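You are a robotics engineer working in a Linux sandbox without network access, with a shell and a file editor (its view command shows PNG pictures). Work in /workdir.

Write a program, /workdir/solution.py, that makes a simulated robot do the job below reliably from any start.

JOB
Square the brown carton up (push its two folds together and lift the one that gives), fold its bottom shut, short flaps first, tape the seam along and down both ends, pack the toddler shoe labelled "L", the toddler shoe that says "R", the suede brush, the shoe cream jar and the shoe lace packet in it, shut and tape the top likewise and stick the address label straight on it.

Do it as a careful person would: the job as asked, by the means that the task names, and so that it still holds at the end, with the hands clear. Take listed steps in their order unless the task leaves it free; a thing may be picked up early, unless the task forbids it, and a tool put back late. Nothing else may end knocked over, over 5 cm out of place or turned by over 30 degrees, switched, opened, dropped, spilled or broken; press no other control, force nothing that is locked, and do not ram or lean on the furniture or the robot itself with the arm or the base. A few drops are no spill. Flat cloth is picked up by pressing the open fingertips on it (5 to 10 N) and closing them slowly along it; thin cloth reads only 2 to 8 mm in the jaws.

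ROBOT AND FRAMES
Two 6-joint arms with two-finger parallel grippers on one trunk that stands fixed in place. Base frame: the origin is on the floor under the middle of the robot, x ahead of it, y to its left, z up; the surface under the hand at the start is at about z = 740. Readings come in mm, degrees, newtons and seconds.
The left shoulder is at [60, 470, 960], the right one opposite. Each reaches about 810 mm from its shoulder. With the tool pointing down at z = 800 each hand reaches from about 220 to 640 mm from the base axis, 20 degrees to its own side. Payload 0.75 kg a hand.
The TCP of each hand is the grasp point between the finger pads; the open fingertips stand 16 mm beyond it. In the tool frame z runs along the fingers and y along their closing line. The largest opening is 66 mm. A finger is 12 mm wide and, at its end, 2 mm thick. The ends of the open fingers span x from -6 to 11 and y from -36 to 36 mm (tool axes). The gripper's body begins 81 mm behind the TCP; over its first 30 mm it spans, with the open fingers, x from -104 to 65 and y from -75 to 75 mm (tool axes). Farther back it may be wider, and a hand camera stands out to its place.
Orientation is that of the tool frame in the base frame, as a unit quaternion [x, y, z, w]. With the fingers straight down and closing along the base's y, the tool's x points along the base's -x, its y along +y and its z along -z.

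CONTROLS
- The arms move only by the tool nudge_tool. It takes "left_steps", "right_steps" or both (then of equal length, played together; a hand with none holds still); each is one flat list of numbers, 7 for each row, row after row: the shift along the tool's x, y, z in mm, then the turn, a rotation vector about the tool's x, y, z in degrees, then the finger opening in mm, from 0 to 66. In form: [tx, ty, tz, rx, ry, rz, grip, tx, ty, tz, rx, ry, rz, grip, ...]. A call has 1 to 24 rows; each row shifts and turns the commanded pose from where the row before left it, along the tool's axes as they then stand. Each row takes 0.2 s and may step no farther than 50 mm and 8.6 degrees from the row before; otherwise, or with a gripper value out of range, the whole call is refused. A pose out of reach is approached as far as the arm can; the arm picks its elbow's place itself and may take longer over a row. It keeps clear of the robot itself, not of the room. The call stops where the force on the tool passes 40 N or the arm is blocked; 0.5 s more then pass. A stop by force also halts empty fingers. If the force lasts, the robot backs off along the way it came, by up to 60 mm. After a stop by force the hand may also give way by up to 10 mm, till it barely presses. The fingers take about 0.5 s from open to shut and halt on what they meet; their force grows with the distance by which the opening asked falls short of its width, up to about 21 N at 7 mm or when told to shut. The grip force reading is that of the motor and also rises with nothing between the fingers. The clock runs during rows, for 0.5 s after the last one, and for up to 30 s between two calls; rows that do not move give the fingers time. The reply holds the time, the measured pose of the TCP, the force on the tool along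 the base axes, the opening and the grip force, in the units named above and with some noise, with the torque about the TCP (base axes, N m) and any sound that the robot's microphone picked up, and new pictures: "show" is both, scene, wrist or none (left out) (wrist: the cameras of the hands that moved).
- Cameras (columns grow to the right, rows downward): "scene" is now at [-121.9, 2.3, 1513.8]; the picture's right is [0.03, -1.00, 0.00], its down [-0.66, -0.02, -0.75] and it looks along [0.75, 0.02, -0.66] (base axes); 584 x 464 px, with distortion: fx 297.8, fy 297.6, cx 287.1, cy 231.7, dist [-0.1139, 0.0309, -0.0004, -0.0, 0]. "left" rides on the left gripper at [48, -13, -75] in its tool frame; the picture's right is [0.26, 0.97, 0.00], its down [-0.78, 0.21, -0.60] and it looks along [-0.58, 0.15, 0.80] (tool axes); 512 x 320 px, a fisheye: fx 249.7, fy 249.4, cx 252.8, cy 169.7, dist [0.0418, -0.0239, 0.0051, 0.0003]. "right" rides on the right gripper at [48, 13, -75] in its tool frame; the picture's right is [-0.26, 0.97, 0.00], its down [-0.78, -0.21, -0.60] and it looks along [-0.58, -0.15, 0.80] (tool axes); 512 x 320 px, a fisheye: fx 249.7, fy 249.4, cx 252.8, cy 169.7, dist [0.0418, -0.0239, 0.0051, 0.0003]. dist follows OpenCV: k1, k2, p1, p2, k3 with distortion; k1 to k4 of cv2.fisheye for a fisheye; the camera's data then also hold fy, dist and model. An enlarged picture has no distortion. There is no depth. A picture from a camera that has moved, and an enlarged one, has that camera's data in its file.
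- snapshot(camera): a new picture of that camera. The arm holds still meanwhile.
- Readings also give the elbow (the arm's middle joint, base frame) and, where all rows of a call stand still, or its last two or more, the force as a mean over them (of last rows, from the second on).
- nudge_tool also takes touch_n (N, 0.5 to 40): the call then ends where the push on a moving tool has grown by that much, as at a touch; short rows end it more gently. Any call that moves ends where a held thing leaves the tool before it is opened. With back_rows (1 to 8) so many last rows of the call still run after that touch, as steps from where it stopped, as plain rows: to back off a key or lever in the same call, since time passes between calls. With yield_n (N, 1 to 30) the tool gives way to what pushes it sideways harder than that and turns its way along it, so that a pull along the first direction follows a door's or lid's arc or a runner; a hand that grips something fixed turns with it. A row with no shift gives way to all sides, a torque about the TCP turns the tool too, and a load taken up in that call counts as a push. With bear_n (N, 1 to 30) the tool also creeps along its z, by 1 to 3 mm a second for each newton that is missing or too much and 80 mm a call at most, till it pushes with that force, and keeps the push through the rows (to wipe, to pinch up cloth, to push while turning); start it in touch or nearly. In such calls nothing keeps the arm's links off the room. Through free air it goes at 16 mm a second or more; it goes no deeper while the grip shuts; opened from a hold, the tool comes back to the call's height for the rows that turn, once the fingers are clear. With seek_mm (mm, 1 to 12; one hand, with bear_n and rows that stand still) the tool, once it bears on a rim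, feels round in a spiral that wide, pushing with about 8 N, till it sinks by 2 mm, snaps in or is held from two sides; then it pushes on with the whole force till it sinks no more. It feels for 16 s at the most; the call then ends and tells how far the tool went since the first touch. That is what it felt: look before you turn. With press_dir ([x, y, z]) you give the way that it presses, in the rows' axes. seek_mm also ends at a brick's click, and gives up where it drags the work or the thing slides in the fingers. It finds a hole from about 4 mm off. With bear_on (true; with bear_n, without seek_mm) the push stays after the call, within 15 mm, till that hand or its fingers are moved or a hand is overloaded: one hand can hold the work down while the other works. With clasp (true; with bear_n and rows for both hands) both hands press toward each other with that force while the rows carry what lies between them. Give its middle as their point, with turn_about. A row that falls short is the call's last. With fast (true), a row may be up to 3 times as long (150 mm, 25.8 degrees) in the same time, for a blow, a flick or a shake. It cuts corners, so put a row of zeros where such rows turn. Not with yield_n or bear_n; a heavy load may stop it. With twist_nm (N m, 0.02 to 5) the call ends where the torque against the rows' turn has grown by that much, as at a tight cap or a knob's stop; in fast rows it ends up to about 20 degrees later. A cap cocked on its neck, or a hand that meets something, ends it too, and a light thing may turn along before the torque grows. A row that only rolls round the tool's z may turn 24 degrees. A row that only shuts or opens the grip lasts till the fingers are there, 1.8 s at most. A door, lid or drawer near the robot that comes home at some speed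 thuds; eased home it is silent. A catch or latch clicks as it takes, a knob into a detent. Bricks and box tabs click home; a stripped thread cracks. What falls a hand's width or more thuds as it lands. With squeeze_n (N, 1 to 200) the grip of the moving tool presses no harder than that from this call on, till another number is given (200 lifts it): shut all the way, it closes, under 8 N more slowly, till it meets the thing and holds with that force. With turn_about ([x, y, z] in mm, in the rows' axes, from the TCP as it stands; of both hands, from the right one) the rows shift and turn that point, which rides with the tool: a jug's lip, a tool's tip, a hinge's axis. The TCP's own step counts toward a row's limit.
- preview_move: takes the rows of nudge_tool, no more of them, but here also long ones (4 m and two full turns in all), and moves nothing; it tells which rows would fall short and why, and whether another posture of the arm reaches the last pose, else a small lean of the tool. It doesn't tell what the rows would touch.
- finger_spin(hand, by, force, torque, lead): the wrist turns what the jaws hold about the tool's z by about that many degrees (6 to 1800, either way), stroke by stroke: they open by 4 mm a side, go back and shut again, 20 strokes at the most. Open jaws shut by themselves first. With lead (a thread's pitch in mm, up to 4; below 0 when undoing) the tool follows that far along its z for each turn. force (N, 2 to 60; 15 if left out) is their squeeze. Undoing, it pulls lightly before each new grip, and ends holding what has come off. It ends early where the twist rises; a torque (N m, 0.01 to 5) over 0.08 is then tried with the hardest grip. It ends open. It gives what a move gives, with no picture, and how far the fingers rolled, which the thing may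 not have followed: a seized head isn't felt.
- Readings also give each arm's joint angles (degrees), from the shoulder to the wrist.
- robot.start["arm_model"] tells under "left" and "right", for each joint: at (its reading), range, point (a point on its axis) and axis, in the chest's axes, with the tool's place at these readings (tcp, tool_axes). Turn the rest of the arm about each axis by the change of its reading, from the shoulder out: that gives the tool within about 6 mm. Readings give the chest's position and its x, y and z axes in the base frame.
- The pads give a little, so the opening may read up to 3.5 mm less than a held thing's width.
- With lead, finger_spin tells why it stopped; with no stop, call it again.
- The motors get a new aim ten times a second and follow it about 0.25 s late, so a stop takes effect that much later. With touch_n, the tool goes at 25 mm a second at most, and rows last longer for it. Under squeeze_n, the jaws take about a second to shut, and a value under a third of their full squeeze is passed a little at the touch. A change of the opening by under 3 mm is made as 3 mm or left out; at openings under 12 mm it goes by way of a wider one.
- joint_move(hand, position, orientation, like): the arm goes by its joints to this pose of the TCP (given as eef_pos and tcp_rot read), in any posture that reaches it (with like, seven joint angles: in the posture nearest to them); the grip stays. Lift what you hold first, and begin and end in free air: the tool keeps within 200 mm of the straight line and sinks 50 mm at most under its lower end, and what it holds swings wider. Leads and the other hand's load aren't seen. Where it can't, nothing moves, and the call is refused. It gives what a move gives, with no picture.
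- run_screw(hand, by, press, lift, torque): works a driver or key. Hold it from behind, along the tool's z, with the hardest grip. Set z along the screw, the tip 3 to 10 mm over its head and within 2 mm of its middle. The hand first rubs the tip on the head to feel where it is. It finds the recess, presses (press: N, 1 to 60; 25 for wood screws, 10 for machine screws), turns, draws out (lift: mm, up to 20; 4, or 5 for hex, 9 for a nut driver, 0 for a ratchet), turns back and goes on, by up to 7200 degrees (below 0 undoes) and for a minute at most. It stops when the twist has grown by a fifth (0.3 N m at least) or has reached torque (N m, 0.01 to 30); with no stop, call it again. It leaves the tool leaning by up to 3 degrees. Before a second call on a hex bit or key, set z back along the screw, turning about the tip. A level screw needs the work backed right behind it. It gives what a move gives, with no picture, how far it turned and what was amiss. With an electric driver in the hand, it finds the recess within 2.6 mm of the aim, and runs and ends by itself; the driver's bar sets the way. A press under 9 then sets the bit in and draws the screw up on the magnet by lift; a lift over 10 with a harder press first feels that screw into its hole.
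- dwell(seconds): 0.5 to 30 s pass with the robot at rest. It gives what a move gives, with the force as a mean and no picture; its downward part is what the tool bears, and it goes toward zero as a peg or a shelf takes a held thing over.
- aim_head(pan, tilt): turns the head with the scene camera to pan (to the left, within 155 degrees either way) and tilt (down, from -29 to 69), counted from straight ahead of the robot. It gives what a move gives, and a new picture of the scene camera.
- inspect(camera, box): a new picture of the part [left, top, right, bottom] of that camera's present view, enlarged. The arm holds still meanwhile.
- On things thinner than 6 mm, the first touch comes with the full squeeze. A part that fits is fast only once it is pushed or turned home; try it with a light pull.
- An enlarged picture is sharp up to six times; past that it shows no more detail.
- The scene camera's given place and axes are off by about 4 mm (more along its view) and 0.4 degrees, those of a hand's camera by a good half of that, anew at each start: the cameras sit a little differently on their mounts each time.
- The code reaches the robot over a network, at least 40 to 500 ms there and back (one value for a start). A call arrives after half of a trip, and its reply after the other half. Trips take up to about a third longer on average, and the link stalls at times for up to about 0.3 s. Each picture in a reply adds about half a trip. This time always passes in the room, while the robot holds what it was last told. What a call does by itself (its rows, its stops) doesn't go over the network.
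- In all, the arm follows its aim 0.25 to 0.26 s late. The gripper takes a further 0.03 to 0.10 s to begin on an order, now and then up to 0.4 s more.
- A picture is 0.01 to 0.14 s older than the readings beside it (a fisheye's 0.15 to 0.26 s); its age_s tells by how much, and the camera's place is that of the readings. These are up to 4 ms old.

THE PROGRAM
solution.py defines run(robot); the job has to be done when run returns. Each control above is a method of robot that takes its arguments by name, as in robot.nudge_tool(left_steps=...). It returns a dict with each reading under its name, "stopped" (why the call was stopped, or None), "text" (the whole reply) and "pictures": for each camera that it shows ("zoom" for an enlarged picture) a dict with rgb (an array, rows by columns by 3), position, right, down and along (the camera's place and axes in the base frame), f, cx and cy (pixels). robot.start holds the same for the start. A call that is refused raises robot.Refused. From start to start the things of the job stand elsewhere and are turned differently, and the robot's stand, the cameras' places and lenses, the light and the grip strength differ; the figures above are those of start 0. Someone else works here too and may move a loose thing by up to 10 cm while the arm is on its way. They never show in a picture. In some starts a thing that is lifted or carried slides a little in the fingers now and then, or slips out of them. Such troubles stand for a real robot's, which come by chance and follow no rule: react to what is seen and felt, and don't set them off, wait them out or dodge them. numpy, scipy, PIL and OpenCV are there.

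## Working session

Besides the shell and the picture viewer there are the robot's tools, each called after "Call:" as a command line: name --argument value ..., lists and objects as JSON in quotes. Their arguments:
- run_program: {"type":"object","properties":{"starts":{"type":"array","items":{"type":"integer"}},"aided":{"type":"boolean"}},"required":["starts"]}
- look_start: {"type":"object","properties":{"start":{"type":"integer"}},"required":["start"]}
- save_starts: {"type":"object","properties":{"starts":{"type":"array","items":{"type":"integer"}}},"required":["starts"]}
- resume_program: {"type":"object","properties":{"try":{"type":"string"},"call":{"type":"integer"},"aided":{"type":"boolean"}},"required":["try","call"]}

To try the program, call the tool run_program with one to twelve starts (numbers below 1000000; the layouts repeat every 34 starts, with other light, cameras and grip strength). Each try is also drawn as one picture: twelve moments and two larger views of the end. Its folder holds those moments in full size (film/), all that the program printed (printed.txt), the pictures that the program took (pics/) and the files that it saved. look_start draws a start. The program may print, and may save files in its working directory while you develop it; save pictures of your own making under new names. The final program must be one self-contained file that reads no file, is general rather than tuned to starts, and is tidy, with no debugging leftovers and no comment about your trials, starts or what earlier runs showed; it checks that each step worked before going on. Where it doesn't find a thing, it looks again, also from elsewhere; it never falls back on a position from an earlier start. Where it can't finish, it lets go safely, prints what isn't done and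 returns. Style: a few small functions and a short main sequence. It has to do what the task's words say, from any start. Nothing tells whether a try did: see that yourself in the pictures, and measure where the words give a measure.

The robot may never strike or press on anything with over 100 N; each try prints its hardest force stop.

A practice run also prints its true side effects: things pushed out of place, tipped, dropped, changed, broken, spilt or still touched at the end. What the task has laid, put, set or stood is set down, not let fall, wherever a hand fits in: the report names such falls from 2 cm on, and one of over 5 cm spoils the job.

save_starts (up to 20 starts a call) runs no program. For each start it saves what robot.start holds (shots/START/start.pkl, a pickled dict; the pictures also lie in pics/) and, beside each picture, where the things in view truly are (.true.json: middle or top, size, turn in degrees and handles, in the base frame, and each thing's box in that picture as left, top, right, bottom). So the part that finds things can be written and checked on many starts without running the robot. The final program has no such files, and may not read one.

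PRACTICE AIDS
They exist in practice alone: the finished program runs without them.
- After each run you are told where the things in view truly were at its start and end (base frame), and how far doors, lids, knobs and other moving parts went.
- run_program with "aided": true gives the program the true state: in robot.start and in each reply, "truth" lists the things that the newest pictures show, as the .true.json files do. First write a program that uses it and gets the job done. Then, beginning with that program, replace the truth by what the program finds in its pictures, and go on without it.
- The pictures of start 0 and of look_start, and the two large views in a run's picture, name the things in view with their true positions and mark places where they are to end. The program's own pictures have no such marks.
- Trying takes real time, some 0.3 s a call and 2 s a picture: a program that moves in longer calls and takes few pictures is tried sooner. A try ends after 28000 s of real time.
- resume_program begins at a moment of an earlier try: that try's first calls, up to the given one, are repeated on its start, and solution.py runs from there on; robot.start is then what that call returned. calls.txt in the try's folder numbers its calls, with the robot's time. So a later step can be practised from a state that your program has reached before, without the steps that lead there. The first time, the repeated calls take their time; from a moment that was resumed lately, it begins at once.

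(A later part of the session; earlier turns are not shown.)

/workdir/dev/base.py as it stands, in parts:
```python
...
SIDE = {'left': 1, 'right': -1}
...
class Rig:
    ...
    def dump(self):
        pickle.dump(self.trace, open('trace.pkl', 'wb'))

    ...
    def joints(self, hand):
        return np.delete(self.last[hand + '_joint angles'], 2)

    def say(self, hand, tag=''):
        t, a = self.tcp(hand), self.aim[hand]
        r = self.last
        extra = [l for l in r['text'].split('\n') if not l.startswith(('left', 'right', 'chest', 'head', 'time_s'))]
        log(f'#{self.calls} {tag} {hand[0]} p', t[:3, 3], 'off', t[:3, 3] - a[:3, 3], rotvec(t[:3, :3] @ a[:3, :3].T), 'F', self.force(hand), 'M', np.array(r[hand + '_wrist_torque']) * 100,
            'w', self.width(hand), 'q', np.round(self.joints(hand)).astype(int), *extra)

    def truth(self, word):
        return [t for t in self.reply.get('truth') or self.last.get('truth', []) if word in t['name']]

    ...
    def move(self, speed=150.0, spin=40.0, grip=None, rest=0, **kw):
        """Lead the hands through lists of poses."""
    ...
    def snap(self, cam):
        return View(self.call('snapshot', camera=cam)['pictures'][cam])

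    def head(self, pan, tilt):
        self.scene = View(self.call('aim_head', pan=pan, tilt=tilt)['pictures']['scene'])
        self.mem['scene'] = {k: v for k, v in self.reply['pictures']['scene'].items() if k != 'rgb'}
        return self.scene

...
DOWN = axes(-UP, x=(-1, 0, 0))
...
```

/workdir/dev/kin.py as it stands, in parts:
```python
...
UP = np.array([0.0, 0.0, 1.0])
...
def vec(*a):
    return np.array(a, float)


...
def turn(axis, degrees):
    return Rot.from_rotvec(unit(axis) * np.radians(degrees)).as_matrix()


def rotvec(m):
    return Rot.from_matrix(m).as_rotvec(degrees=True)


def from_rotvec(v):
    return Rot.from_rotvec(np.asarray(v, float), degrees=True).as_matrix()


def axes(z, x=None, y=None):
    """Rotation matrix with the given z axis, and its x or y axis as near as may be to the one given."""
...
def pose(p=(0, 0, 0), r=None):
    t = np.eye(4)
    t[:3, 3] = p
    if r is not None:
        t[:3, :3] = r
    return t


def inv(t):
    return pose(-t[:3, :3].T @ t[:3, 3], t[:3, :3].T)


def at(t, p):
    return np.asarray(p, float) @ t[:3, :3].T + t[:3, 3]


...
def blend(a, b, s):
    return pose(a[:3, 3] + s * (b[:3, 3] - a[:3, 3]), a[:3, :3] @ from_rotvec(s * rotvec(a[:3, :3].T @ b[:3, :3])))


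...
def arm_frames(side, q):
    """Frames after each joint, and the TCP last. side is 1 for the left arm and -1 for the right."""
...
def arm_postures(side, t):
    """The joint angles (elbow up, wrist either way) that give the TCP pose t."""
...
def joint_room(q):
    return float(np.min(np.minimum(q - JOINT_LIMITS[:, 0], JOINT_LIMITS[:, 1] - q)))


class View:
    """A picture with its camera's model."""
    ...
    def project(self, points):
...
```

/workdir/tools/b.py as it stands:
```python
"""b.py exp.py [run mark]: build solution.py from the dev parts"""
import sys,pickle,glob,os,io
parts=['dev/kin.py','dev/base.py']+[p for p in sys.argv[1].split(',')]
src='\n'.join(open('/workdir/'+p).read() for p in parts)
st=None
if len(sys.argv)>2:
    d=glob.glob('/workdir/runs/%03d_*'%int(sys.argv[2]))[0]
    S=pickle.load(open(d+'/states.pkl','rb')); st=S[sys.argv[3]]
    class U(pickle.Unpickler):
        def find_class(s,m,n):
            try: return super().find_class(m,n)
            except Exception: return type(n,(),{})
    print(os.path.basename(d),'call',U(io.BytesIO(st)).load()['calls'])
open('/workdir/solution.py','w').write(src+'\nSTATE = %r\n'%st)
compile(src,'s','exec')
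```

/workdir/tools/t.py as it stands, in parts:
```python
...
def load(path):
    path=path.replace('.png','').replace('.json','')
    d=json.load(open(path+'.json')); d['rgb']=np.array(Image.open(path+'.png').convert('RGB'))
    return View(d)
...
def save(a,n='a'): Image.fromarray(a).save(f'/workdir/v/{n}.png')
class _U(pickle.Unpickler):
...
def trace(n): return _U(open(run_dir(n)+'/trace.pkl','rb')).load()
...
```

View /workdir/v/a.png

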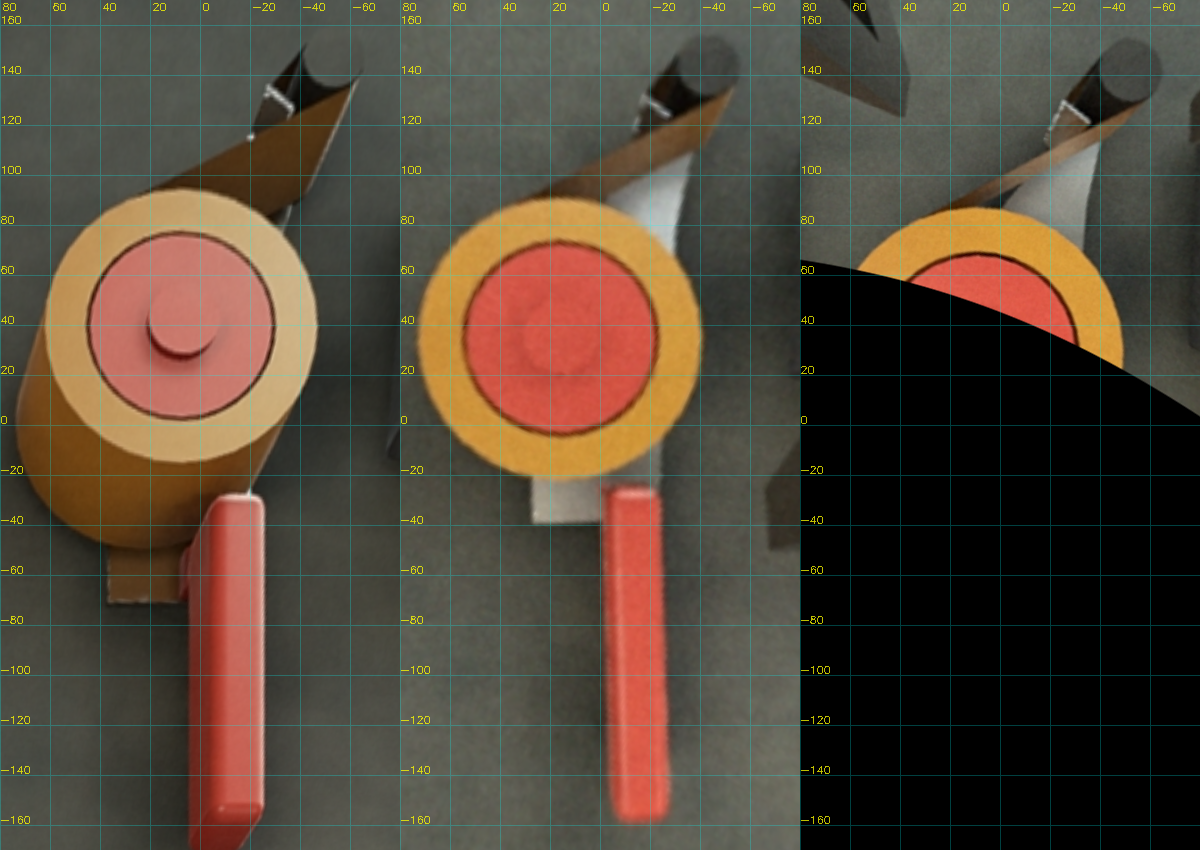

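```bash
cd /workdir; python3 - <<'EOF'
import sys; sys.path.insert(0,'/workdir/tools')
from t import *
for e in trace(6):
    r=e['r']
    if e['name']=='nudge_tool':
        a=e['aim']['right'];M=pose(r['right_eef_pos'],Rot.from_quat(r['right_tcp_rot']).as_matrix())
        q=arm_postures(-1,a)
        print(e['n'],r['time_s'],a[:3,3],M[:3,3],rotvec(M[:3,:3]@a[:3,:3].T),r['right_contact_force'],np.delete(r['right_joint angles'],2),q[0] if q else None)
EOF
```

```text
1 2.5 [ 400. -250.  980.] [ 398.3 -248.2  973.7] [-0.3  1.3  0. ] [8.0, 6.4, 0.7] [33.  11.3 92.   0.5 78.  32.9] [32.9 10.2 92.3 -0.  77.6 32.9]
4 6.8 [ 505. -195.  865.] [ 500.9 -196.1  869.5] [ 0.5  0.7 -0.3] [-6.7, -5.1, 1.3] [33.7 32.9 79.2 -5.5 60.  36.4] [33.8 33.7 78.6 -6.4 59.5 36.7]
5 8.1 [ 509.1 -193.9  860.5] [ 507.  -194.7  865. ] [ 0.9  0.3 -0.1] [-7.9, -5.6, 0.2] [33.7 33.8 78.7 -6.3 58.7 36.5] [34.  34.7 78.  -7.4 58.9 37. ]
8 10.7 [ 575. -205.  865.] [ 566.1 -202.4  865.7] [ 0.6 -2.  -0.3] [-8.3, -3.9, 0.0] [ 26.5  66.1  16.9   4.2 103.9  27.4] None
9 11.8 [ 583.9 -207.6  864.3] [ 565.7 -202.4  865.3] [ 1.1 -3.7 -0.3] [-7.2, -3.1, 0.6] [ 26.4  66.7  15.8   4.3 104.5  27.3] None
12 15.2 [ 425. -222.  830.] [ 409.6 -219.5  811.7] [ 0.5 -2.6 -0.5] [6.7, 4.6, -3.7] [ 36.1  27.  102.1  -1.4  48.6  32.4] [34.2 27.7 96.3 -0.  56.  29.2]
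13 16.5 [ 440.4 -224.5  848.3] [ 419.3 -222.3  829.7] [ 0.6 -3.  -0.3] [-2.3, -0.7, -2.7] [34.6 26.9 97.9 -0.1 54.9 29.4] [32.4 29.1 89.7  1.1 63.6 26.3]
14 17.9 [ 446.1 -224.2  848.6] [ 427.5 -220.6  837.9] [ 1.1 -3.9 -0.3] [-4.8, -2.9, -1.1] [34.2 26.9 96.  -0.1 56.1 29.3] [32.  30.2 87.8  1.2 64.8 26.2]
```

```bash
cd /workdir; cat > dev/e3.py <<'EOF'
def main(g):
    rng=np.random.default_rng(1)
    g.head(0,50)
    c=g.truth('back wall')[0]; C=vec(c['centre'][0],c['centre'][1]+85,750)
    g.mem['C']=C
    for hand in ('right','left'):
        side=SIDE[hand]; other='left' if hand=='right' else 'right'
        g.move(**{other:pose((250,-side*620,1080),DOWN)},speed=240)
        cam=pose((48,-13*side,-75),axes((-0.578,0.153*side,0.802),x=(0.2556*side,0.967,0)))
        n=0
        while n<22:
            p=C+vec(rng.uniform(-220,120),side*rng.uniform(-120,300),rng.uniform(230,400))
            tgt=C+vec(rng.uniform(-40,40),rng.uniform(-40,40),0)
            r=axes(tgt-p,y=turn(UP,rng.uniform(-100,100))@vec(1,0,0))@turn((1,0,0),-15)
            T=pose(p,r)@inv(cam)
            if T[2,3]<900 or T[0,3]<230 or T[0,3]>600: continue
            ok=True; qp=g.joints(hand)
            for s in np.linspace(0,1,20):
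                qs=arm_postures(side,blend(g.aim[hand],T,s))
                if not qs or joint_room(qs[0])<12 or qs[0][4]<20 or qs[0][2]<35 or abs(qs[0][3])>110: ok=False;break
            if not ok: continue
            n+=1
            g.move(**{hand:T},speed=240,rest=2); g.say(hand)
            g.snap(hand)
EOF
python3 tools/b.py dev/e3.py
```

```text
(no output)
```

Call:
run_program --starts '[10,13,12]' --aided true

```text
start 10: the program ran to its end; ended at 151 s after 91 calls; force stops 0; side effects: none; picture: runs/007_start10/film.png
truly, at the start (base frame, mm): brown carton middle [441.0, 0.0, 742.0], turned -90.0 degrees; toddler shoe middle [371.0, 285.0, 762.0], turned 0.0 degrees; brown carton inside top [396.0, 0.0, 828.0], turned -90.0 degrees; toddler shoe middle [371.0, 195.0, 762.0], turned 0.0 degrees; suede brush middle [623.0, 100.0, 754.0], turned 63.0 degrees; shoe cream jar middle [675.0, 202.0, 759.0], turned -39.0 degrees; shoe lace packet middle [554.0, 365.0, 751.0], turned -57.0 degrees; address label middle [511.0, -550.0, 815.0], turned -90.0 degrees; brown carton left bottom flap middle [351.0, 35.0, 749.0], turned to 0.0 degrees (shut 90.0, open 0.0); brown carton left wall middle [441.0, 35.0, 749.0], turned to 2.0 degrees (shut 90.0, open 0.0); brown carton front bottom flap middle [347.0, 0.0, 742.0], turned to 0.0 degrees (shut 90.0, open 0.0); brown carton back bottom flap middle [347.0, -170.0, 752.0], turned to 0.0 degrees (shut 90.0, open 0.0); brown carton left top flap middle [531.0, 35.0, 749.0], turned to 0.0 degrees (shut 90.0, open 0.0); brown carton back wall middle [441.0, -170.0, 752.0], turned to 178.0 degrees (shut 90.0, open 0.0); brown carton front top flap middle [535.0, 0.0, 742.0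], turned to 0.0 degrees (shut 90.0, open 0.0); brown carton back top flap middle [535.0, -170.0, 752.0], turned to 0.0 degrees (shut 90.0, open 0.0)
truly, at the end (base frame, mm): toddler shoe middle [371.0, 285.0, 762.0], turned 0.0 degrees; brown carton inside top [396.0, 0.0, 828.0], turned -90.0 degrees; toddler shoe middle [371.0, 195.0, 762.0], turned 0.0 degrees; suede brush middle [623.0, 100.0, 754.0], turned 63.0 degrees; shoe cream jar middle [675.0, 202.0, 759.0], turned -39.0 degrees; shoe lace packet middle [554.0, 365.0, 751.0], turned -57.0 degrees; address label middle [511.0, -550.0, 815.0], turned -90.0 degrees; brown carton left top flap middle [531.0, 35.0, 749.0], turned to 0.0 degrees (shut 90.0, open 0.0); brown carton left wall middle [441.0, 35.0, 749.0], turned to 2.0 degrees (shut 90.0, open 0.0); brown carton front top flap middle [535.0, 0.0, 742.0], turned to 0.0 degrees (shut 90.0, open 0.0); brown carton left bottom flap middle [351.0, 35.0, 749.0], turned to 0.0 degrees (shut 90.0, open 0.0); brown carton front bottom flap middle [347.0, 0.0, 742.0], turned to 0.0 degrees (shut 90.0, open 0.0); carton leaflet middle [785.0, -100.0, 873.0], turned -90.0 degrees; brown carton back top flap middle [535.0, -170.0, 752.0], turned to 0.0 degrees (shut 90.0, open 0.0); brown carton back wall middle [441.0, -170.0, 752.0], turned to 178.0 degrees (shut 90.0, open 0.0); label feeder middle [537.0, -550.0, 777.0], turned -90.0 degrees
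truly, parts that move: brown carton left bottom flap turns from 90 (shut) to 0 (open) degrees: 0 at the start, 0 to 0 on the way, 0 at the end; brown carton left wall turns from 90 (shut) to 0 (open) degrees: 2 at the start, 2 to 2 on the way, 2 at the end; brown carton front bottom flap turns from 90 (shut) to 0 (open) degrees: 0 at the start, 0 to 0 on the way, 0 at the end; brown carton back bottom flap turns from 90 (shut) to 0 (open) degrees: 0 at the start, 0 to 0 on the way, 0 at the end; brown carton left top flap turns from 90 (shut) to 0 (open) degrees: 0 at the start, 0 to 0 on the way, 0 at the end; brown carton back wall turns from 90 (shut) to 0 (open) degrees: 178 at the start, 178 to 178 on the way, 178 at the end; brown carton front top flap turns from 90 (shut) to 0 (open) degrees: 0 at the start, 0 to 0 on the way, 0 at the end; brown carton back top flap turns from 90 (shut) to 0 (open) degrees: 0 at the start, 0 to 0 on the way, 0 at the end

start 13: the program ran to its end; ended at 153 s after 91 calls; force stops 0; side effects: none; picture: runs/007_start13/film.png
truly, at the start (base frame, mm): brown carton middle [441.0, 150.0, 742.0], turned -90.0 degrees; toddler shoe middle [371.0, 435.0, 762.0], turned 0.0 degrees; brown carton inside top [396.0, 150.0, 828.0], turned -90.0 degrees; toddler shoe middle [371.0, 345.0, 762.0], turned 0.0 degrees; suede brush middle [600.0, 522.0, 754.0], turned -69.0 degrees; shoe cream jar middle [493.0, 466.0, 759.0], turned 170.0 degrees; shoe lace packet middle [631.0, 392.0, 751.0], turned 68.0 degrees; address label middle [511.0, -400.0, 815.0], turned -90.0 degrees; brown carton back bottom flap middle [347.0, -20.0, 752.0], turned to 0.0 degrees (shut 90.0, open 0.0); brown carton front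 bottom flap middle [347.0, 150.0, 742.0], turned to 0.0 degrees (shut 90.0, open 0.0); brown carton back wall middle [441.0, -20.0, 752.0], turned to 178.0 degrees (shut 90.0, open 0.0); brown carton left bottom flap middle [351.0, 185.0, 749.0], turned to 0.0 degrees (shut 90.0, open 0.0); brown carton left wall middle [441.0, 185.0, 749.0], turned to 2.0 degrees (shut 90.0, open 0.0); brown carton back top flap middle [535.0, -20.0, 752.0], turned to 0.0 degrees (shut 90.0, open 0.0); brown carton front top flap middle [535.0, 150.0, 742.0], turned to 0.0 degrees (shut 90.0, open 0.0); brown carton left top flap middle [531.0, 185.0, 749.0], turned to 0.0 degrees (shut 90.0, open 0.0)
truly, at the end (base frame, mm): toddler shoe middle [371.0, 435.0, 762.0], turned 0.0 degrees; brown carton inside top [396.0, 150.0, 828.0], turned -90.0 degrees; toddler shoe middle [371.0, 345.0, 762.0], turned 0.0 degrees; suede brush middle [600.0, 522.0, 754.0], turned -69.0 degrees; shoe cream jar middle [493.0, 466.0, 759.0], turned 170.0 degrees; shoe lace packet middle [631.0, 392.0, 751.0], turned 68.0 degrees; address label middle [511.0, -400.0, 815.0], turned -90.0 degrees; brown carton left top flap middle [531.0, 185.0, 749.0], turned to 0.0 degrees (shut 90.0, open 0.0); brown carton left wall middle [441.0, 185.0, 749.0], turned to 2.0 degrees (shut 90.0, open 0.0); brown carton front top flap middle [535.0, 150.0, 742.0], turned to 0.0 degrees (shut 90.0, open 0.0); brown carton left bottom flap middle [351.0, 185.0, 749.0], turned to 0.0 degrees (shut 90.0, open 0.0); brown carton front bottom flap middle [347.0, 150.0, 742.0], turned to 0.0 degrees (shut 90.0, open 0.0); brown carton back top flap middle [535.0, -20.0, 752.0], turned to 0.0 degrees (shut 90.0, open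 0.0); brown carton back wall middle [441.0, -20.0, 752.0], turned to 178.0 degrees (shut 90.0, open 0.0); carton leaflet middle [785.0, 50.0, 873.0], turned -90.0 degrees; brown carton back bottom flap middle [347.0, -20.0, 752.0], turned to 0.0 degrees (shut 90.0, open 0.0)
truly, parts that move: brown carton back bottom flap turns from 90 (shut) to 0 (open) degrees: 0 at the start, 0 to 0 on the way, 0 at the end; brown carton front bottom flap turns from 90 (shut) to 0 (open) degrees: 0 at the start, 0 to 0 on the way, 0 at the end; brown carton back wall turns from 90 (shut) to 0 (open) degrees: 178 at the start, 178 to 178 on the way, 178 at the end; brown carton left bottom flap turns from 90 (shut) to 0 (open) degrees: 0 at the start, 0 to 0 on the way, 0 at the end; brown carton left wall turns from 90 (shut) to 0 (open) degrees: 2 at the start, 2 to 2 on the way, 2 at the end; brown carton back top flap turns from 90 (shut) to 0 (open) degrees: 0 at the start, 0 to 0 on the way, 0 at the end; brown carton front top flap turns from 90 (shut) to 0 (open) degrees: 0 at the start, 0 to 0 on the way, 0 at the end; brown carton left top flap turns from 90 (shut) to 0 (open) degrees: 0 at the start, 0 to 0 on the way, 0 at the end

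start 12: the program ran to its end; ended at 159 s after 91 calls; force stops 0; side effects: none; picture: runs/007_start12/film.png
truly, at the start (base frame, mm): brown carton middle [441.0, 100.0, 742.0], turned -90.0 degrees; toddler shoe middle [371.0, 385.0, 762.0], turned 0.0 degrees; brown carton inside top [396.0, 100.0, 828.0], turned -90.0 degrees; toddler shoe middle [669.0, 396.0, 762.0], turned -71.0 degrees; suede brush middle [504.0, 267.0, 754.0], turned -34.0 degrees; shoe cream jar middle [558.0, 453.0, 759.0], turned -73.0 degrees; shoe lace packet middle [606.0, 263.0, 751.0], turned -88.0 degrees; address label middle [511.0, -450.0, 815.0], turned -90.0 degrees; brown carton back bottom flap middle [347.0, -70.0, 752.0], turned to 0.0 degrees (shut 90.0, open 0.0); brown carton back wall middle [441.0, -70.0, 752.0], turned to 178.0 degrees (shut 90.0, open 0.0); brown carton front bottom flap middle [347.0, 100.0, 742.0], turned to 0.0 degrees (shut 90.0, open 0.0); brown carton back top flap middle [535.0, -70.0, 752.0], turned to 0.0 degrees (shut 90.0, open 0.0); brown carton left bottom flap middle [351.0, 135.0, 749.0], turned to 0.0 degrees (shut 90.0, open 0.0); brown carton left wall middle [441.0, 135.0, 749.0], turned to 2.0 degrees (shut 90.0, open 0.0); red tape gun middle [455.0, -298.0, 769.0], turned 5.0 degrees; brown carton front top flap middle [535.0, 100.0, 742.0], turned to 0.0 degrees (shut 90.0, open 0.0)
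truly, at the end (base frame, mm): toddler shoe middle [371.0, 385.0, 762.0], turned 0.0 degrees; brown carton inside top [396.0, 100.0, 828.0], turned -90.0 degrees; toddler shoe middle [669.0, 396.0, 762.0], turned -71.0 degrees; suede brush middle [504.0, 267.0, 754.0], turned -34.0 degrees; shoe cream jar middle [558.0, 453.0, 759.0], turned -73.0 degrees; shoe lace packet middle [606.0, 263.0, 751.0], turned -88.0 degrees; address label middle [511.0, -450.0, 815.0], turned -90.0 degrees; brown carton left wall middle [441.0, 135.0, 749.0], turned to 2.0 degrees (shut 90.0, open 0.0); brown carton left top flap middle [531.0, 135.0, 749.0], turned to 0.0 degrees (shut 90.0, open 0.0); brown carton front top flap middle [535.0, 100.0, 742.0], turned to 0.0 degrees (shut 90.0, open 0.0); brown carton left bottom flap middle [351.0, 135.0, 749.0], turned to 0.0 degrees (shut 90.0, open 0.0); brown carton front bottom flap middle [347.0, 100.0, 742.0], turned to 0.0 degrees (shut 90.0, open 0.0); brown carton back wall middle [441.0, -70.0, 752.0], turned to 178.0 degrees (shut 90.0, open 0.0); brown carton back top flap middle [535.0, -70.0, 752.0], turned to 0.0 degrees (shut 90.0, open 0.0); brown carton back bottom flap middle [347.0, -70.0, 752.0], turned to 0.0 degrees (shut 90.0, open 0.0); brown carton right wall middle [441.0, -105.0, 745.0], turned to 2.0 degrees (shut 90.0, open 0.0)
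truly, parts that move: brown carton back bottom flap turns from 90 (shut) to 0 (open) degrees: 0 at the start, 0 to 0 on the way, 0 at the end; brown carton back wall turns from 90 (shut) to 0 (open) degrees: 178 at the start, 178 to 178 on the way, 178 at the end; brown carton front bottom flap turns from 90 (shut) to 0 (open) degrees: 0 at the start, 0 to 0 on the way, 0 at the end; brown carton back top flap turns from 90 (shut) to 0 (open) degrees: 0 at the start, 0 to 0 on the way, 0 at the end; brown carton left bottom flap turns from 90 (shut) to 0 (open) degrees: 0 at the start, 0 to 0 on the way, 0 at the end; brown carton left wall turns from 90 (shut) to 0 (open) degrees: 2 at the start, 2 to 2 on the way, 2 at the end; brown carton front top flap turns from 90 (shut) to 0 (open) degrees: 0 at the start, 0 to 0 on the way, 0 at the end; brown carton right wall turns from 90 (shut) to 0 (open) degrees: 2 at the start, 2 to 2 on the way, 2 at the end
```

```bash
cd /workdir; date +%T; cat > tools/cal1.py <<'EOF'
import sys; sys.path.insert(0,'/workdir/tools')
from t import *
from scipy.ndimage import map_coordinates
def cardness(rgb):
    a=cv2.GaussianBlur(rgb.astype(np.float32),(0,0),0.7)
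    return a[...,0]-a[...,2]
def flat_edges(c):
    # c: front wall centre x,y ; outline of the top layer
    segs=[]
    def zz(y): return 753.7 if y<-50 else 753.7-(y+50)/170*6.0
    def S(a,b,n): segs.append((vec(c[0]+a[0],c[1]+a[1],zz(a[1])),vec(c[0]+b[0],c[1]+b[1],zz(b[1])),vec(*n,0)))
    for s in (1,-1):
        S((s*LF,-284),(s*LF,-56),(s,0))
        S((s*SF,-44),(s*SF,114),(s,0))
        S((s*56,-287.5),(s*125,-287.5),(0,-1))
        S((s*56,117.5),(s*120,117.5),(0,1))
    P=[];N=[]
    for a,b,n in segs:
        k=int(np.linalg.norm(b-a)/6)
        P+=[a+(b-a)*t for t in np.linspace(0,1,k)];N+=[n]*k
    return np.array(P),np.array(N)
LF,SF=136.5,129.5
def fit_cam(v,P,N,draw=False):
    T0=v.pose.copy(); feat=cardness(v.rgb); x=np.zeros(6)
    def setp(x): v.pose=T0@pose(x[:3],from_rotvec(x[3:]))
    for rng in (26,14,7,3,2.5):
        setp(x); u=v.project(P); tg=v.project(P+np.cross(UP,N))-u; n=np.c_[tg[:,1],-tg[:,0]]; n/=np.linalg.norm(n,axis=1)[:,None]
        n*=np.sign(((v.project(P+N)-u)*n).sum(1))[:,None]
        s=np.arange(-rng-3,rng+3.01,0.25)
        pts=u[:,None]+s[None,:,None]*n[:,None]
        prof=map_coordinates(feat,[pts[...,1],pts[...,0]],order=1,cval=np.nan)
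        lum=map_coordinates(v.rgb.astype(np.float32).sum(2)/3,[pts[...,1],pts[...,0]],order=1,cval=np.nan)
        gr=np.nan_to_num(prof[:,:-8]-prof[:,8:])[:,8:-8]; ss=s[4:-4][8:-8]
        k=gr.argmax(1); best=gr.max(1)
        w=np.clip(gr-0.6*best[:,None],0,None)*(abs(ss[None]-ss[k][:,None])<2); d=(w*ss).sum(1)/(w.sum(1)+1e-9)
        ok=best>14; tgt=u+n*d[:,None]
        def res(x):
            setp(x); return np.r_[((v.project(P)-tgt)*n).sum(1)[ok],x[:3]/15,x[3:]/5]
        r=least_squares(res,x,loss='cauchy',f_scale=max(rng/8,0.4)); x=r.x
    setp(x); e=r.fun[:-6]; inl=abs(e)<1
    J=r.jac; cov=np.linalg.inv(J.T@J)*0.4**2
    return x,inl.sum(),e[inl].std(),np.sqrt(np.diag(cov)),v.pose.copy(),T0
if __name__=='__main__':
    data=[];ims=[]
    for st,c in ((10,(441,0)),(13,(441,150)),(12,(441,100))):
        d=f'/workdir/runs/007_start{st}'; tr=_U(open(d+'/trace.pkl','rb')).load() if False else pickle.load(open(d+'/trace.pkl','rb'))
        snaps=[e for e in tr if e['name']=='snapshot']; files=[f for f in sorted(glob.glob(d+'/pics/*.png')) if '/000_' not in f and 'scene' not in f]
        P,N=flat_edges(c)
        for e,f in zip(snaps,files):
            h='left' if 'left' in f else 'right'; v=load(f); x,n,sd,sig,T,T0=fit_cam(v,P,N)
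            r=e['r']; M=pose(r[h+'_eef_pos'],Rot.from_quat(r[h+'_tcp_rot']).as_matrix()); Tt=T@inv(T0)@M
            data.append(dict(st=st,h=h,q=np.delete(r[h+'_joint angles'],2),M=M,T=Tt,n=n,sig=sig,aim=e['aim'][h],F=r[h+'_contact_force'],Tq=r[h+'_wrist_torque'],sd=sd))
            if st==10: print(h[0],n,'%.2f'%sd,sig[:3].max().round(1),'dp',Tt[:3,3]-M[:3,3],'dr(base)',rotvec(Tt[:3,:3]@M[:3,:3].T),'dr(tool)',rotvec(M[:3,:3].T@Tt[:3,:3]),data[-1]['q'].round())
            im=v.rgb.copy()
            for u in v.project(P): cv2.circle(im,(int(round(u[0])),int(round(u[1]))),1,(0,255,255),-1)
            ims.append(im)
    pickle.dump(data,open('/workdir/v/cal1.pkl','wb'))
    save(np.vstack([np.hstack(ims[i:i+3]) for i in (0,22)]))
EOF
python3 tools/cal1.py
```

```text
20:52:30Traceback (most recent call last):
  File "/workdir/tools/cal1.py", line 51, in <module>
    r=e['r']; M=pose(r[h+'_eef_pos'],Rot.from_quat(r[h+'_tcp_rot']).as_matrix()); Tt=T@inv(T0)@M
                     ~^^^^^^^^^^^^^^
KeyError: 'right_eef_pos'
```

View /workdir/v/a.png

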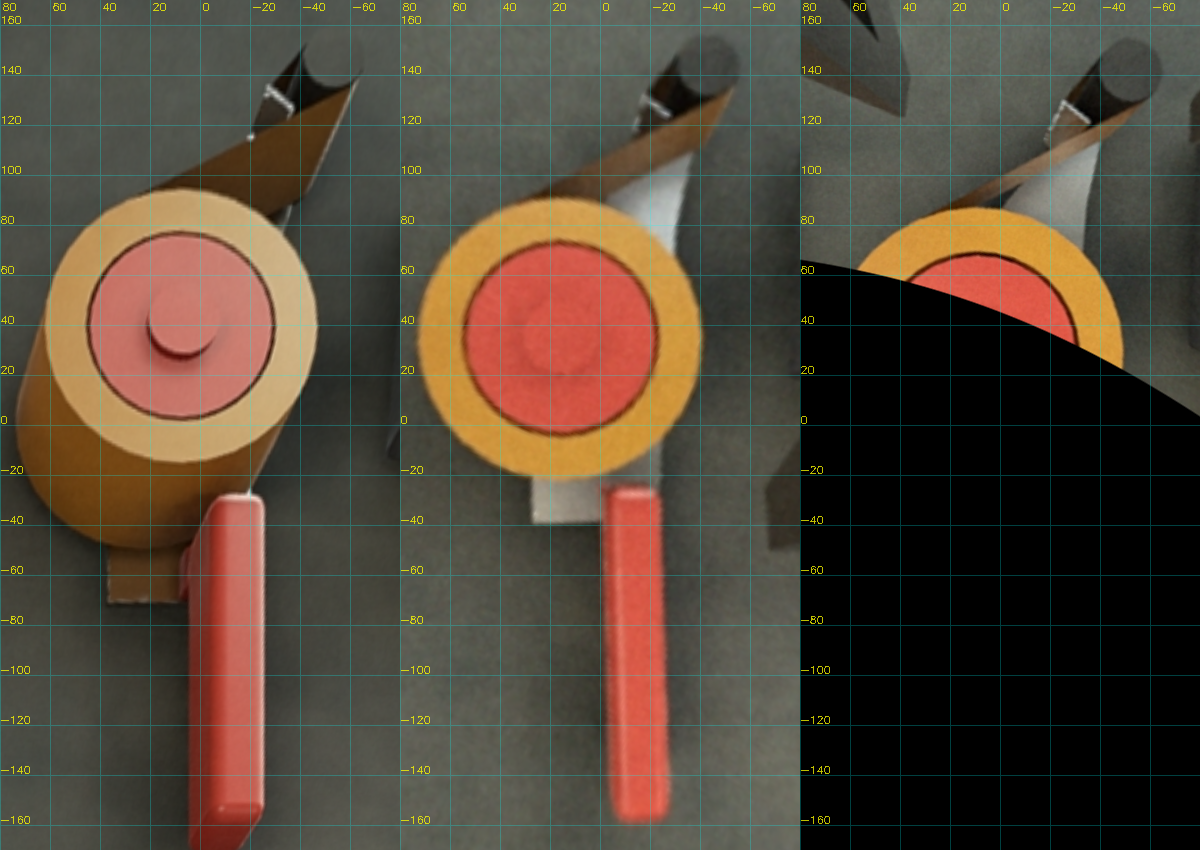

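```bash
cd /workdir; python3 - <<'EOF'
s=open('tools/cal1.py').read()
s=s.replace("snaps=[e for e in tr if e['name']=='snapshot']","snaps=[tr[i-1] for i,e in enumerate(tr) if e['name']=='snapshot']")
s=s.replace("Tt=T@inv(T0)@M","S=pickle.load(open(f'/workdir/shots/{st}/start.pkl','rb')); mount=inv(pose(S[h+'_eef_pos'],Rot.from_quat(S[h+'_tcp_rot']).as_matrix()))@View(S['pictures'][h]).pose; Mm=M; M=T0@inv(mount); Tt=T@inv(mount); dd=np.linalg.norm(Mm[:3,3]-M[:3,3])")
s=s.replace("print(h[0],n,","print(h[0],'%.1f'%dd,n,").replace("sd=sd))","sd=sd,Mm=Mm))")
open('tools/cal1.py','w').write(s)
EOF
python3 tools/cal1.py
```

```text
r 0.8 84 0.32 1.1 dp [-56.5  19.8 -20.5] dr(base) [  2.5 -14.2   0.5] dr(tool) [ -0.1  -8.7 -11.5] [  2.  17. 105.  52.  77. -28.]
r 0.8 121 0.44 1.6 dp [20.9  7.5 14.5] dr(base) [ 1.6  5.8 -0.2] dr(tool) [-1.8  4.4  3.7] [ 15.   4. 115.  45.  64.  -7.]
r 1.0 94 0.37 2.7 dp [ 7.7 -2.6 -8.3] dr(base) [-2.9  4.3 -2.4] dr(tool) [-5.4  1.8 -0.7] [ 69.  36.  49. -30. 108. -44.]
r 0.5 103 0.43 1.4 dp [10.1  8.  -1.5] dr(base) [-4.5  4.8 -3.9] dr(tool) [-4.6  5.8  1.6] [ 67.   4. 102. -23.  70. -12.]
r 0.5 131 0.36 1.4 dp [ 5.  -8.1 -4.8] dr(base) [-0.1  4.8  0.2] dr(tool) [-4.6  1.2  0.4] [ 44. -16. 114.  -6.  65. -32.]
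r 0.5 118 0.42 2.0 dp [21.6 12.8 10.8] dr(base) [-1.7  7.5 -0.5] dr(tool) [0.4 7.1 2.9] [ 34.  -5. 100.  15.  71.  20.]
r 1.0 119 0.35 1.4 dp [ 2.  -4.1  8.5] dr(base) [3.9 0.6 1.6] dr(tool) [-1.1  3.7 -1.7] [  2.  34.  69.  56. 103.  38.]
r 0.6 122 0.24 1.4 dp [8.2 2.5 3.4] dr(base) [0.7 4.5 0.4] dr(tool) [-0.6  4.   2.3] [ 35. -11. 124.  31.  43.  16.]
r 0.8 112 0.30 2.3 dp [-9.9 -0.3 10.1] dr(base) [ 1.5 -0.   2.2] dr(tool) [ 0.8  1.5 -2.1] [ 14.  38.  50.  46. 103.  66.]
r 0.9 114 0.10 1.2 dp [ 4.  -2.3  6.5] dr(base) [3.6 2.1 1.6] dr(tool) [-2.9  3.2 -1. ] [ 9. 21. 81. 43. 95.  8.]
r 0.4 107 0.42 1.2 dp [17.9 13.4  3.8] dr(base) [-4.3  6.9 -3. ] dr(tool) [0.2 8.7 0.2] [ 64.  34.  60. -16.  96.  33.]
r 0.8 83 0.23 1.3 dp [ 1.4 -0.7  3.9] dr(base) [2.1 2.1 1.1] dr(tool) [ 1.1  3.  -0. ] [23. 30. 87. 42. 65. 62.]
r 1.1 126 0.41 2.6 dp [30.   6.5 11.2] dr(base) [ 2.6  5.1 -0. ] dr(tool) [0.1 3.9 4.2] [  8.  14. 114.  65.  66.  15.]
r 1.0 107 0.39 1.2 dp [  4.5  10.1 -18.3] dr(base) [-4.2  1.3 -4.5] dr(tool) [-3.3  5.2  0.8] [ 69.  22.  88. -40.  76. -22.]
r 0.4 104 0.30 1.4 dp [-3.1  9.9 -1.3] dr(base) [-0.4  3.7 -0. ] dr(tool) [-3.7 -0.5  0.4] [ 33.  19.  76.   6.  84. -70.]
r 0.7 141 0.34 1.3 dp [7.8 4.3 7.7] dr(base) [3.9 1.4 1.5] dr(tool) [-3.8  2.1 -0.3] [ -2. -10. 118.  48.  85. -12.]
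r 1.1 84 0.15 1.2 dp [9.4 0.6 5.3] dr(base) [2.7 3.2 0.6] dr(tool) [-1.6  3.5  1.7] [ 29.  15. 111.  55.  45.  11.]
r 0.7 99 0.36 0.9 dp [-3.4 -2.9  4.3] dr(base) [1.2 2.3 2. ] dr(tool) [ 0.5  2.9 -1.3] [27. 43. 53. 26. 91. 49.]
r 0.8 119 0.30 1.0 dp [11.   3.3  9. ] dr(base) [2.9 3.4 0.4] dr(tool) [-3.5  2.3  1.6] [ 17.  12. 114.  49.  59. -24.]
r 0.2 107 0.41 2.0 dp [21.3 16.   4.3] dr(base) [-4.4  7.4 -2.2] dr(tool) [-0.8  8.8  0.5] [ 62.  30.  56. -10.  97.  25.]
r 1.2 118 0.33 14.6 dp [ 8.  -4.1  4.9] dr(base) [2.7 2.6 2. ] dr(tool) [ 0.   4.2 -0.5] [ 10.  42.  55.  52. 105.  43.]
r 0.8 112 0.35 1.7 dp [4.  5.1 0.7] dr(base) [3.1 2.5 1.1] dr(tool) [-4.1  0.5  0.8] [ 10. -23. 127.  36.  67. -34.]
l 0.8 136 0.37 1.5 dp [ 7.3 17.4  2.5] dr(base) [-2.7  3.2  0.3] dr(tool) [-1.8  2.6 -2.6] [ 77.  35.  54. -27.  65. 152.]
l 0.5 97 0.30 1.1 dp [ 4.7  9.1 -1.9] dr(base) [-2.1  2.1  1.2] dr(tool) [ 2.1 -1.3 -2. ] [ 72.  41.  56. -30.  77. -12.]
l 0.7 93 0.40 1.1 dp [ 4.9 10.8 -4. ] dr(base) [-2.7  1.9  1.2] dr(tool) [ 1.1 -2.7 -2.1] [ 54.  31.  71.   0.  60. -46.]
l 0.8 117 0.26 1.2 dp [-2.8  1.9 -0.4] dr(base) [-1.7  1.1  2. ] dr(tool) [ 0.6 -1.9 -2. ] [ 32.  29.  68.  29.  78. -51.]
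l 0.3 108 0.40 1.4 dp [ 3.3 17.  -6.2] dr(base) [-3.5  1.5 -0. ] dr(tool) [ 3.6  1.3 -0.5] [51. 27. 67. 17. 68. 46.]
l 0.7 115 0.32 1.8 dp [3.6 9.5 0.1] dr(base) [-2.2  2.4  1.4] dr(tool) [ 0.8  2.2 -2.7] [50. 14. 86. 28. 50. 80.]
l 0.5 126 0.25 1.0 dp [ 1.1  4.8 -1.1] dr(base) [-1.7  1.7  1.9] dr(tool) [ 1.6 -0.4 -2.6] [53. 14. 92.  4. 51. -1.]
l 0.9 115 0.37 1.4 dp [ 6.9 13.  -1.9] dr(base) [-2.6  2.3  0.5] dr(tool) [ 1.9 -2.6 -1.4] [ 74.  48.  37. -32.  94. -34.]
l 0.6 117 0.28 1.2 dp [-0.8  5.2  0.2] dr(base) [-1.7  1.4  1.6] dr(tool) [ 1.9 -0.8 -1.8] [48. 45. 39.  9. 88. -5.]
l 0.7 104 0.30 1.1 dp [ 4.7 10.1 -8.2] dr(base) [-2.9  1.7  1. ] dr(tool) [ 2.3 -2.4 -1.2] [ 46.  33.  53.   8.  90. -28.]
l 0.6 124 0.21 1.3 dp [2.6 2.5 0.1] dr(base) [-1.6  1.6  1.8] dr(tool) [ 1.2 -0.7 -2.6] [ 42.   3. 115.  38.  38. -20.]
l 0.4 120 0.33 0.9 dp [1.1 2.4 1. ] dr(base) [-1.6  1.3  1.9] dr(tool) [ 1.8 -1.4 -1.6] [ 28.  33.  79.  47.  75. -27.]
l 0.2 122 0.28 1.3 dp [13.4  3.9 -4.9] dr(base) [-2.6  2.4  1.4] dr(tool) [ 2.2  1.1 -2.9] [ 27.   7. 121.  74.  47.  -2.]
l 0.7 125 0.31 1.0 dp [-0.9 14.4 -9. ] dr(base) [-3.5  1.4  1.1] dr(tool) [ 2.3  3.  -0.8] [29. 36. 54. 47. 84. 69.]
l 0.4 95 0.32 2.8 dp [  6.8 -37.8  24.4] dr(base) [1.6 5.5 5.1] dr(tool) [-5.8 -1.7 -4.7] [ 77.  40.  54. -31.  65. 145.]
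l 0.2 116 0.36 0.9 dp [-4.4  7.6 -0.5] dr(base) [-2.3  1.   1.7] dr(tool) [ 1.6  2.3 -1.1] [26. 47. 52. 57. 80. 78.]
l 0.2 107 0.45 1.2 dp [ 8.4 17.3 -1.8] dr(base) [-3.1  2.5 -0.3] dr(tool) [ 3.6  1.7 -0.2] [63. 43. 40. -2. 89. 48.]
l 0.8 107 0.32 0.8 dp [ 5.9 10.4 -4.9] dr(base) [-2.7  2.1  1.1] dr(tool) [ 2.  -2.4 -1.7] [ 56.  35.  59.  -6.  77. -33.]
l 0.2 146 0.43 2.1 dp [  9.1  12.8 -12.5] dr(base) [-3.6  1.8  0.4] dr(tool) [ 2.5  2.5 -1.8] [ 27.  -2. 107.  58.  57.  36.]
l 0.7 109 0.23 1.6 dp [ 1.2  5.  -2.7] dr(base) [-1.8  1.6  1.8] dr(tool) [ 1.2 -0.9 -2.7] [ 57.   8.  97.  -4.  50. -13.]
l 0.6 99 0.34 1.3 dp [ 5.7  6.4 -7.1] dr(base) [-2.6  1.8  1.2] dr(tool) [ 2.2 -2.  -1.7] [ 42.  21.  78.  16.  71. -29.]
l 0.6 143 0.45 1.0 dp [-3.4  9.7 -8.4] dr(base) [-3.1  1.1  1.5] dr(tool) [ 2.6  2.3 -1. ] [19. 39. 58. 57. 84. 56.]
```

```bash
cd /workdir; cat > tools/cal2.py <<'EOF'
import sys; sys.path.insert(0,'/workdir/tools')
from t import *
from scipy.ndimage import map_coordinates
np.set_printoptions(precision=2)
def edges(c,dim):
    LF,SF,YR,YL,SL=dim
    segs=[]
    def zz(y): return 753.7 if y<-50 else 753.7-(y+50)/170*6.0
    def S(a,b,n,k): segs.append((vec(c[0]+a[0],c[1]+a[1],zz(a[1])),vec(c[0]+b[0],c[1]+b[1],zz(b[1])),vec(*n,0),k))
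    for s in (1,-1):
        S((s*LF,-282),(s*LF,-58),(s,0),14)
        S((s*56,YR),(s*125,YR),(0,-1),6)
        S((s*56,YL),(s*120,YL),(0,1),6)
        S((s*60,-50-SL),(s*120,-50-SL),(0,1),4)
        S((s*60,-50+SL),(s*120,-50+SL),(0,-1),4)
    P=[];N=[];K=[]
    for j,(a,b,n,k) in enumerate(segs):
        P+=[a+(b-a)*t for t in np.linspace(0,1,k)];N+=[n]*k;K+=[j%5]*k
    return np.array(P),np.array(N),np.array(K)
def torques(side,q):
    f=arm_frames(side,q); 
    coms=[(at(f[1],(30,0,170)),0.8),(at(f[2],(0,0,110)),0.35),(at(f[3],(0,0,260)),0.4),(at(f[4],(0,0,40)),0.12),(at(f[5],(-10,0,85)),0.6)]
    ax=[None,f[1][:3,1],f[2][:3,1],-side*f[3][:3,2],f[4][:3,1],-side*f[5][:3,2]]
    return np.array([0]+[sum(np.cross((c-f[i][:3,3])/1000,vec(0,0,-9.81*m))@ax[i] for c,m in coms[i-1:]) for i in range(1,6)])
def match(v,feat,P,N,K,rng):
    u=v.project(P); tg=v.project(P+np.cross(UP,N))-u; n=np.c_[tg[:,1],-tg[:,0]]; n/=np.linalg.norm(n,axis=1)[:,None]
    n*=np.sign(((v.project(P+N)-u)*n).sum(1))[:,None]
    s=np.arange(-rng-3,rng+3.01,0.25); pts=u[:,None]+s[None,:,None]*n[:,None]
    prof=map_coordinates(feat,[pts[...,1],pts[...,0]],order=1,cval=np.nan)
    gr=np.nan_to_num(prof[:,:-8]-prof[:,8:])[:,8:-8]; ss=s[4:-4][8:-8]
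    k=gr.argmax(1); best=gr.max(1)
    w=np.clip(gr-0.6*best[:,None],0,None)*(abs(ss[None]-ss[k][:,None])<2); d=(w*ss).sum(1)/(w.sum(1)+1e-9)
    ok=(best>18)&((((v.pose[:3,3]-P)*N).sum(1)<20)|(K>2))
    if rng>4: ok&=K<3
    return u+n*d[:,None],n,ok
D=pickle.load(open('/workdir/v/cal1.pkl','rb')); C={10:(441,0),13:(441,150),12:(441,100)}
i=0
for st in (10,13,12):
    files=[f for f in sorted(glob.glob(f'/workdir/runs/007_start{st}/pics/*.png')) if '/000_' not in f and 'scene' not in f]
    for f in files:
        d=D[i];i+=1; d['v']=load(f); d['T0']=d['v'].pose.copy(); d['feat']=cv2.GaussianBlur(d['v'].rgb[...,0].astype(np.float32),(0,0),0.6)
        d['side']=1 if d['h']=='left' else -1; d['tau']=torques(d['side'],d['q']); d['fk']=arm_frames(d['side'],d['q'])[-1]
dim=vec(137,129.5,-287.5,117.5,2.5)
for st in (10,13,12):
  for h in ('right','left'):
    G=[d for d in D if d['st']==st and d['h']==h]
    def campose(d,x):
        q=d['q']+x[:6]+np.r_[0,x[12:17]]*d['tau']
        return arm_frames(d['side'],q)[-1]@inv(d['fk'])@d['T0']@pose(x[6:9],from_rotvec(x[9:12]))
    sig=np.r_[[3]*6,[1.5]*3,[.25]*3,0.3,0.3,1,1,1]
    def r0(x):
        o=[]
        for d in G:
            T=campose(d,x)@inv(d['T0'])@d['M']; e=inv(d['T']@pose((0,0,200)))@T@pose((0,0,200)); o+=[e[:3,3]/3,rotvec(e[:3,:3])]
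        return np.r_[np.concatenate(o),x/sig]
    x=least_squares(r0,np.zeros(17),loss='cauchy').x; x=np.r_[x,dim]
    for rng in (8,4,3):
        P,N,K=edges(C[st],x[17:])
        for d in G: d['v'].pose=campose(d,x); d['m']=match(d['v'],d['feat'],P,N,K,rng)
        def r1(x):
            P,N,K=edges(C[st],x[17:]);o=[]
            for d in G:
                d['v'].pose=campose(d,x); t,n,ok=d['m']; o.append(((d['v'].project(P)-t)*n).sum(1)[ok])
            return np.r_[np.concatenate(o),x[:17]/sig*2,(x[17:]-dim)*2]
        r=least_squares(r1,x,loss='soft_l1',f_scale=0.7); x=r.x
    e=r.fun[:-22]
    print(st,h,len(e),'med %.2f 90%% %.2f'%(np.median(abs(e)),np.percentile(abs(e),90)),'dq',x[:6],'cam',x[6:12],'flex',x[12:17],'dim',x[17:])
    dp=np.array([(campose(d,x)@inv(d['T0'])@d['M'])[:3,3]-d['M'][:3,3] for d in G]); print('     dp mean',dp.mean(0),'sd',dp.std(0),'tau',np.mean([d['tau'] for d in G],0))
EOF
time python3 tools/cal2.py
```

```text
10 right 1120 med 0.30 90% 0.84 dq [-1.74  1.6  -0.53  2.69  3.6  -1.71] cam [ 1.29  0.27  1.46  0.06 -0.11 -0.12] flex [-0.12 -0.24 -0.77 -0.62  0.75] dim [ 137.66  129.5  -288.48  117.75    2.89]
     dp mean [ 1.52 -4.75  4.5 ] sd [2.53 4.93 5.43] tau [ 0.    5.83  3.35 -0.16 -0.02  0.01]
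10 left 1094 med 0.10 90% 0.26 dq [-0.53 -0.44  0.25  1.54  0.22  1.02] cam [ 0.26  0.53 -1.26 -0.02  0.06  0.02] flex [ 0.02 -0.02  0.21  0.04 -0.02] dim [ 136.94  129.5  -287.07  117.49    2.7 ]
     dp mean [0.06 2.08 3.92] sd [1.01 0.5  2.08] tau [ 0.    7.13  3.58 -0.1   0.11  0.01]
13 right 1112 med 0.17 90% 0.48 dq [-0.09  0.39  0.29 -0.61  0.97  1.13] cam [ 0.88 -0.81 -0.74 -0.09 -0.09 -0.07] flex [-0.05 -0.11 -0.12  0.16  0.04] dim [ 137.04  129.5  -287.61  117.87    2.9 ]
     dp mean [-1.32 -2.09 -0.54] sd [1.74 1.12 0.69] tau [ 0.    6.54  3.49 -0.17  0.08  0.02]
13 left 1113 med 0.25 90% 0.66 dq [ 0.08  0.9   0.31 -1.59  1.73 -1.88] cam [-0.03 -2.26 -0.53 -0.23  0.31  0.13] flex [-0.09 -0.2  -0.63  0.03  0.33] dim [ 138.42  129.5  -290.8   118.55    2.83]
     dp mean [-2.11  4.14 -1.17] sd [3.94 2.88 2.8 ] tau [ 0.    5.99  3.39 -0.08  0.02  0.01]
12 right 1081 med 0.13 90% 0.34 dq [ 1.04 -0.18  0.07 -2.27 -1.08  1.17] cam [-2.09 -0.3  -1.09 -0.    0.13  0.16] flex [ 0.03  0.04  0.1  -0.03 -0.07] dim [ 136.64  129.5  -287.05  117.62    2.89]
     dp mean [-3.01  1.73 -3.49] sd [2.74 2.44 3.92] tau [ 0.    6.37  3.43 -0.18  0.04  0.02]
12 left 1139 med 0.20 90% 0.56 dq [-1.21  0.56 -0.4   2.16  3.13 -1.99] cam [-0.02  0.84 -0.71 -0.17  0.28  0.12] flex [-0.04 -0.14 -0.06  0.04 -0.02] dim [ 137.31  129.5  -287.23  118.      2.82]
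     dp mean [-0.14  6.28  4.63] sd [2.25 3.22 4.35] tau [ 0.    6.3   3.43 -0.11  0.04  0.01]
real	0m14.003s
user	0m21.719s
sys	0m0.144s
```

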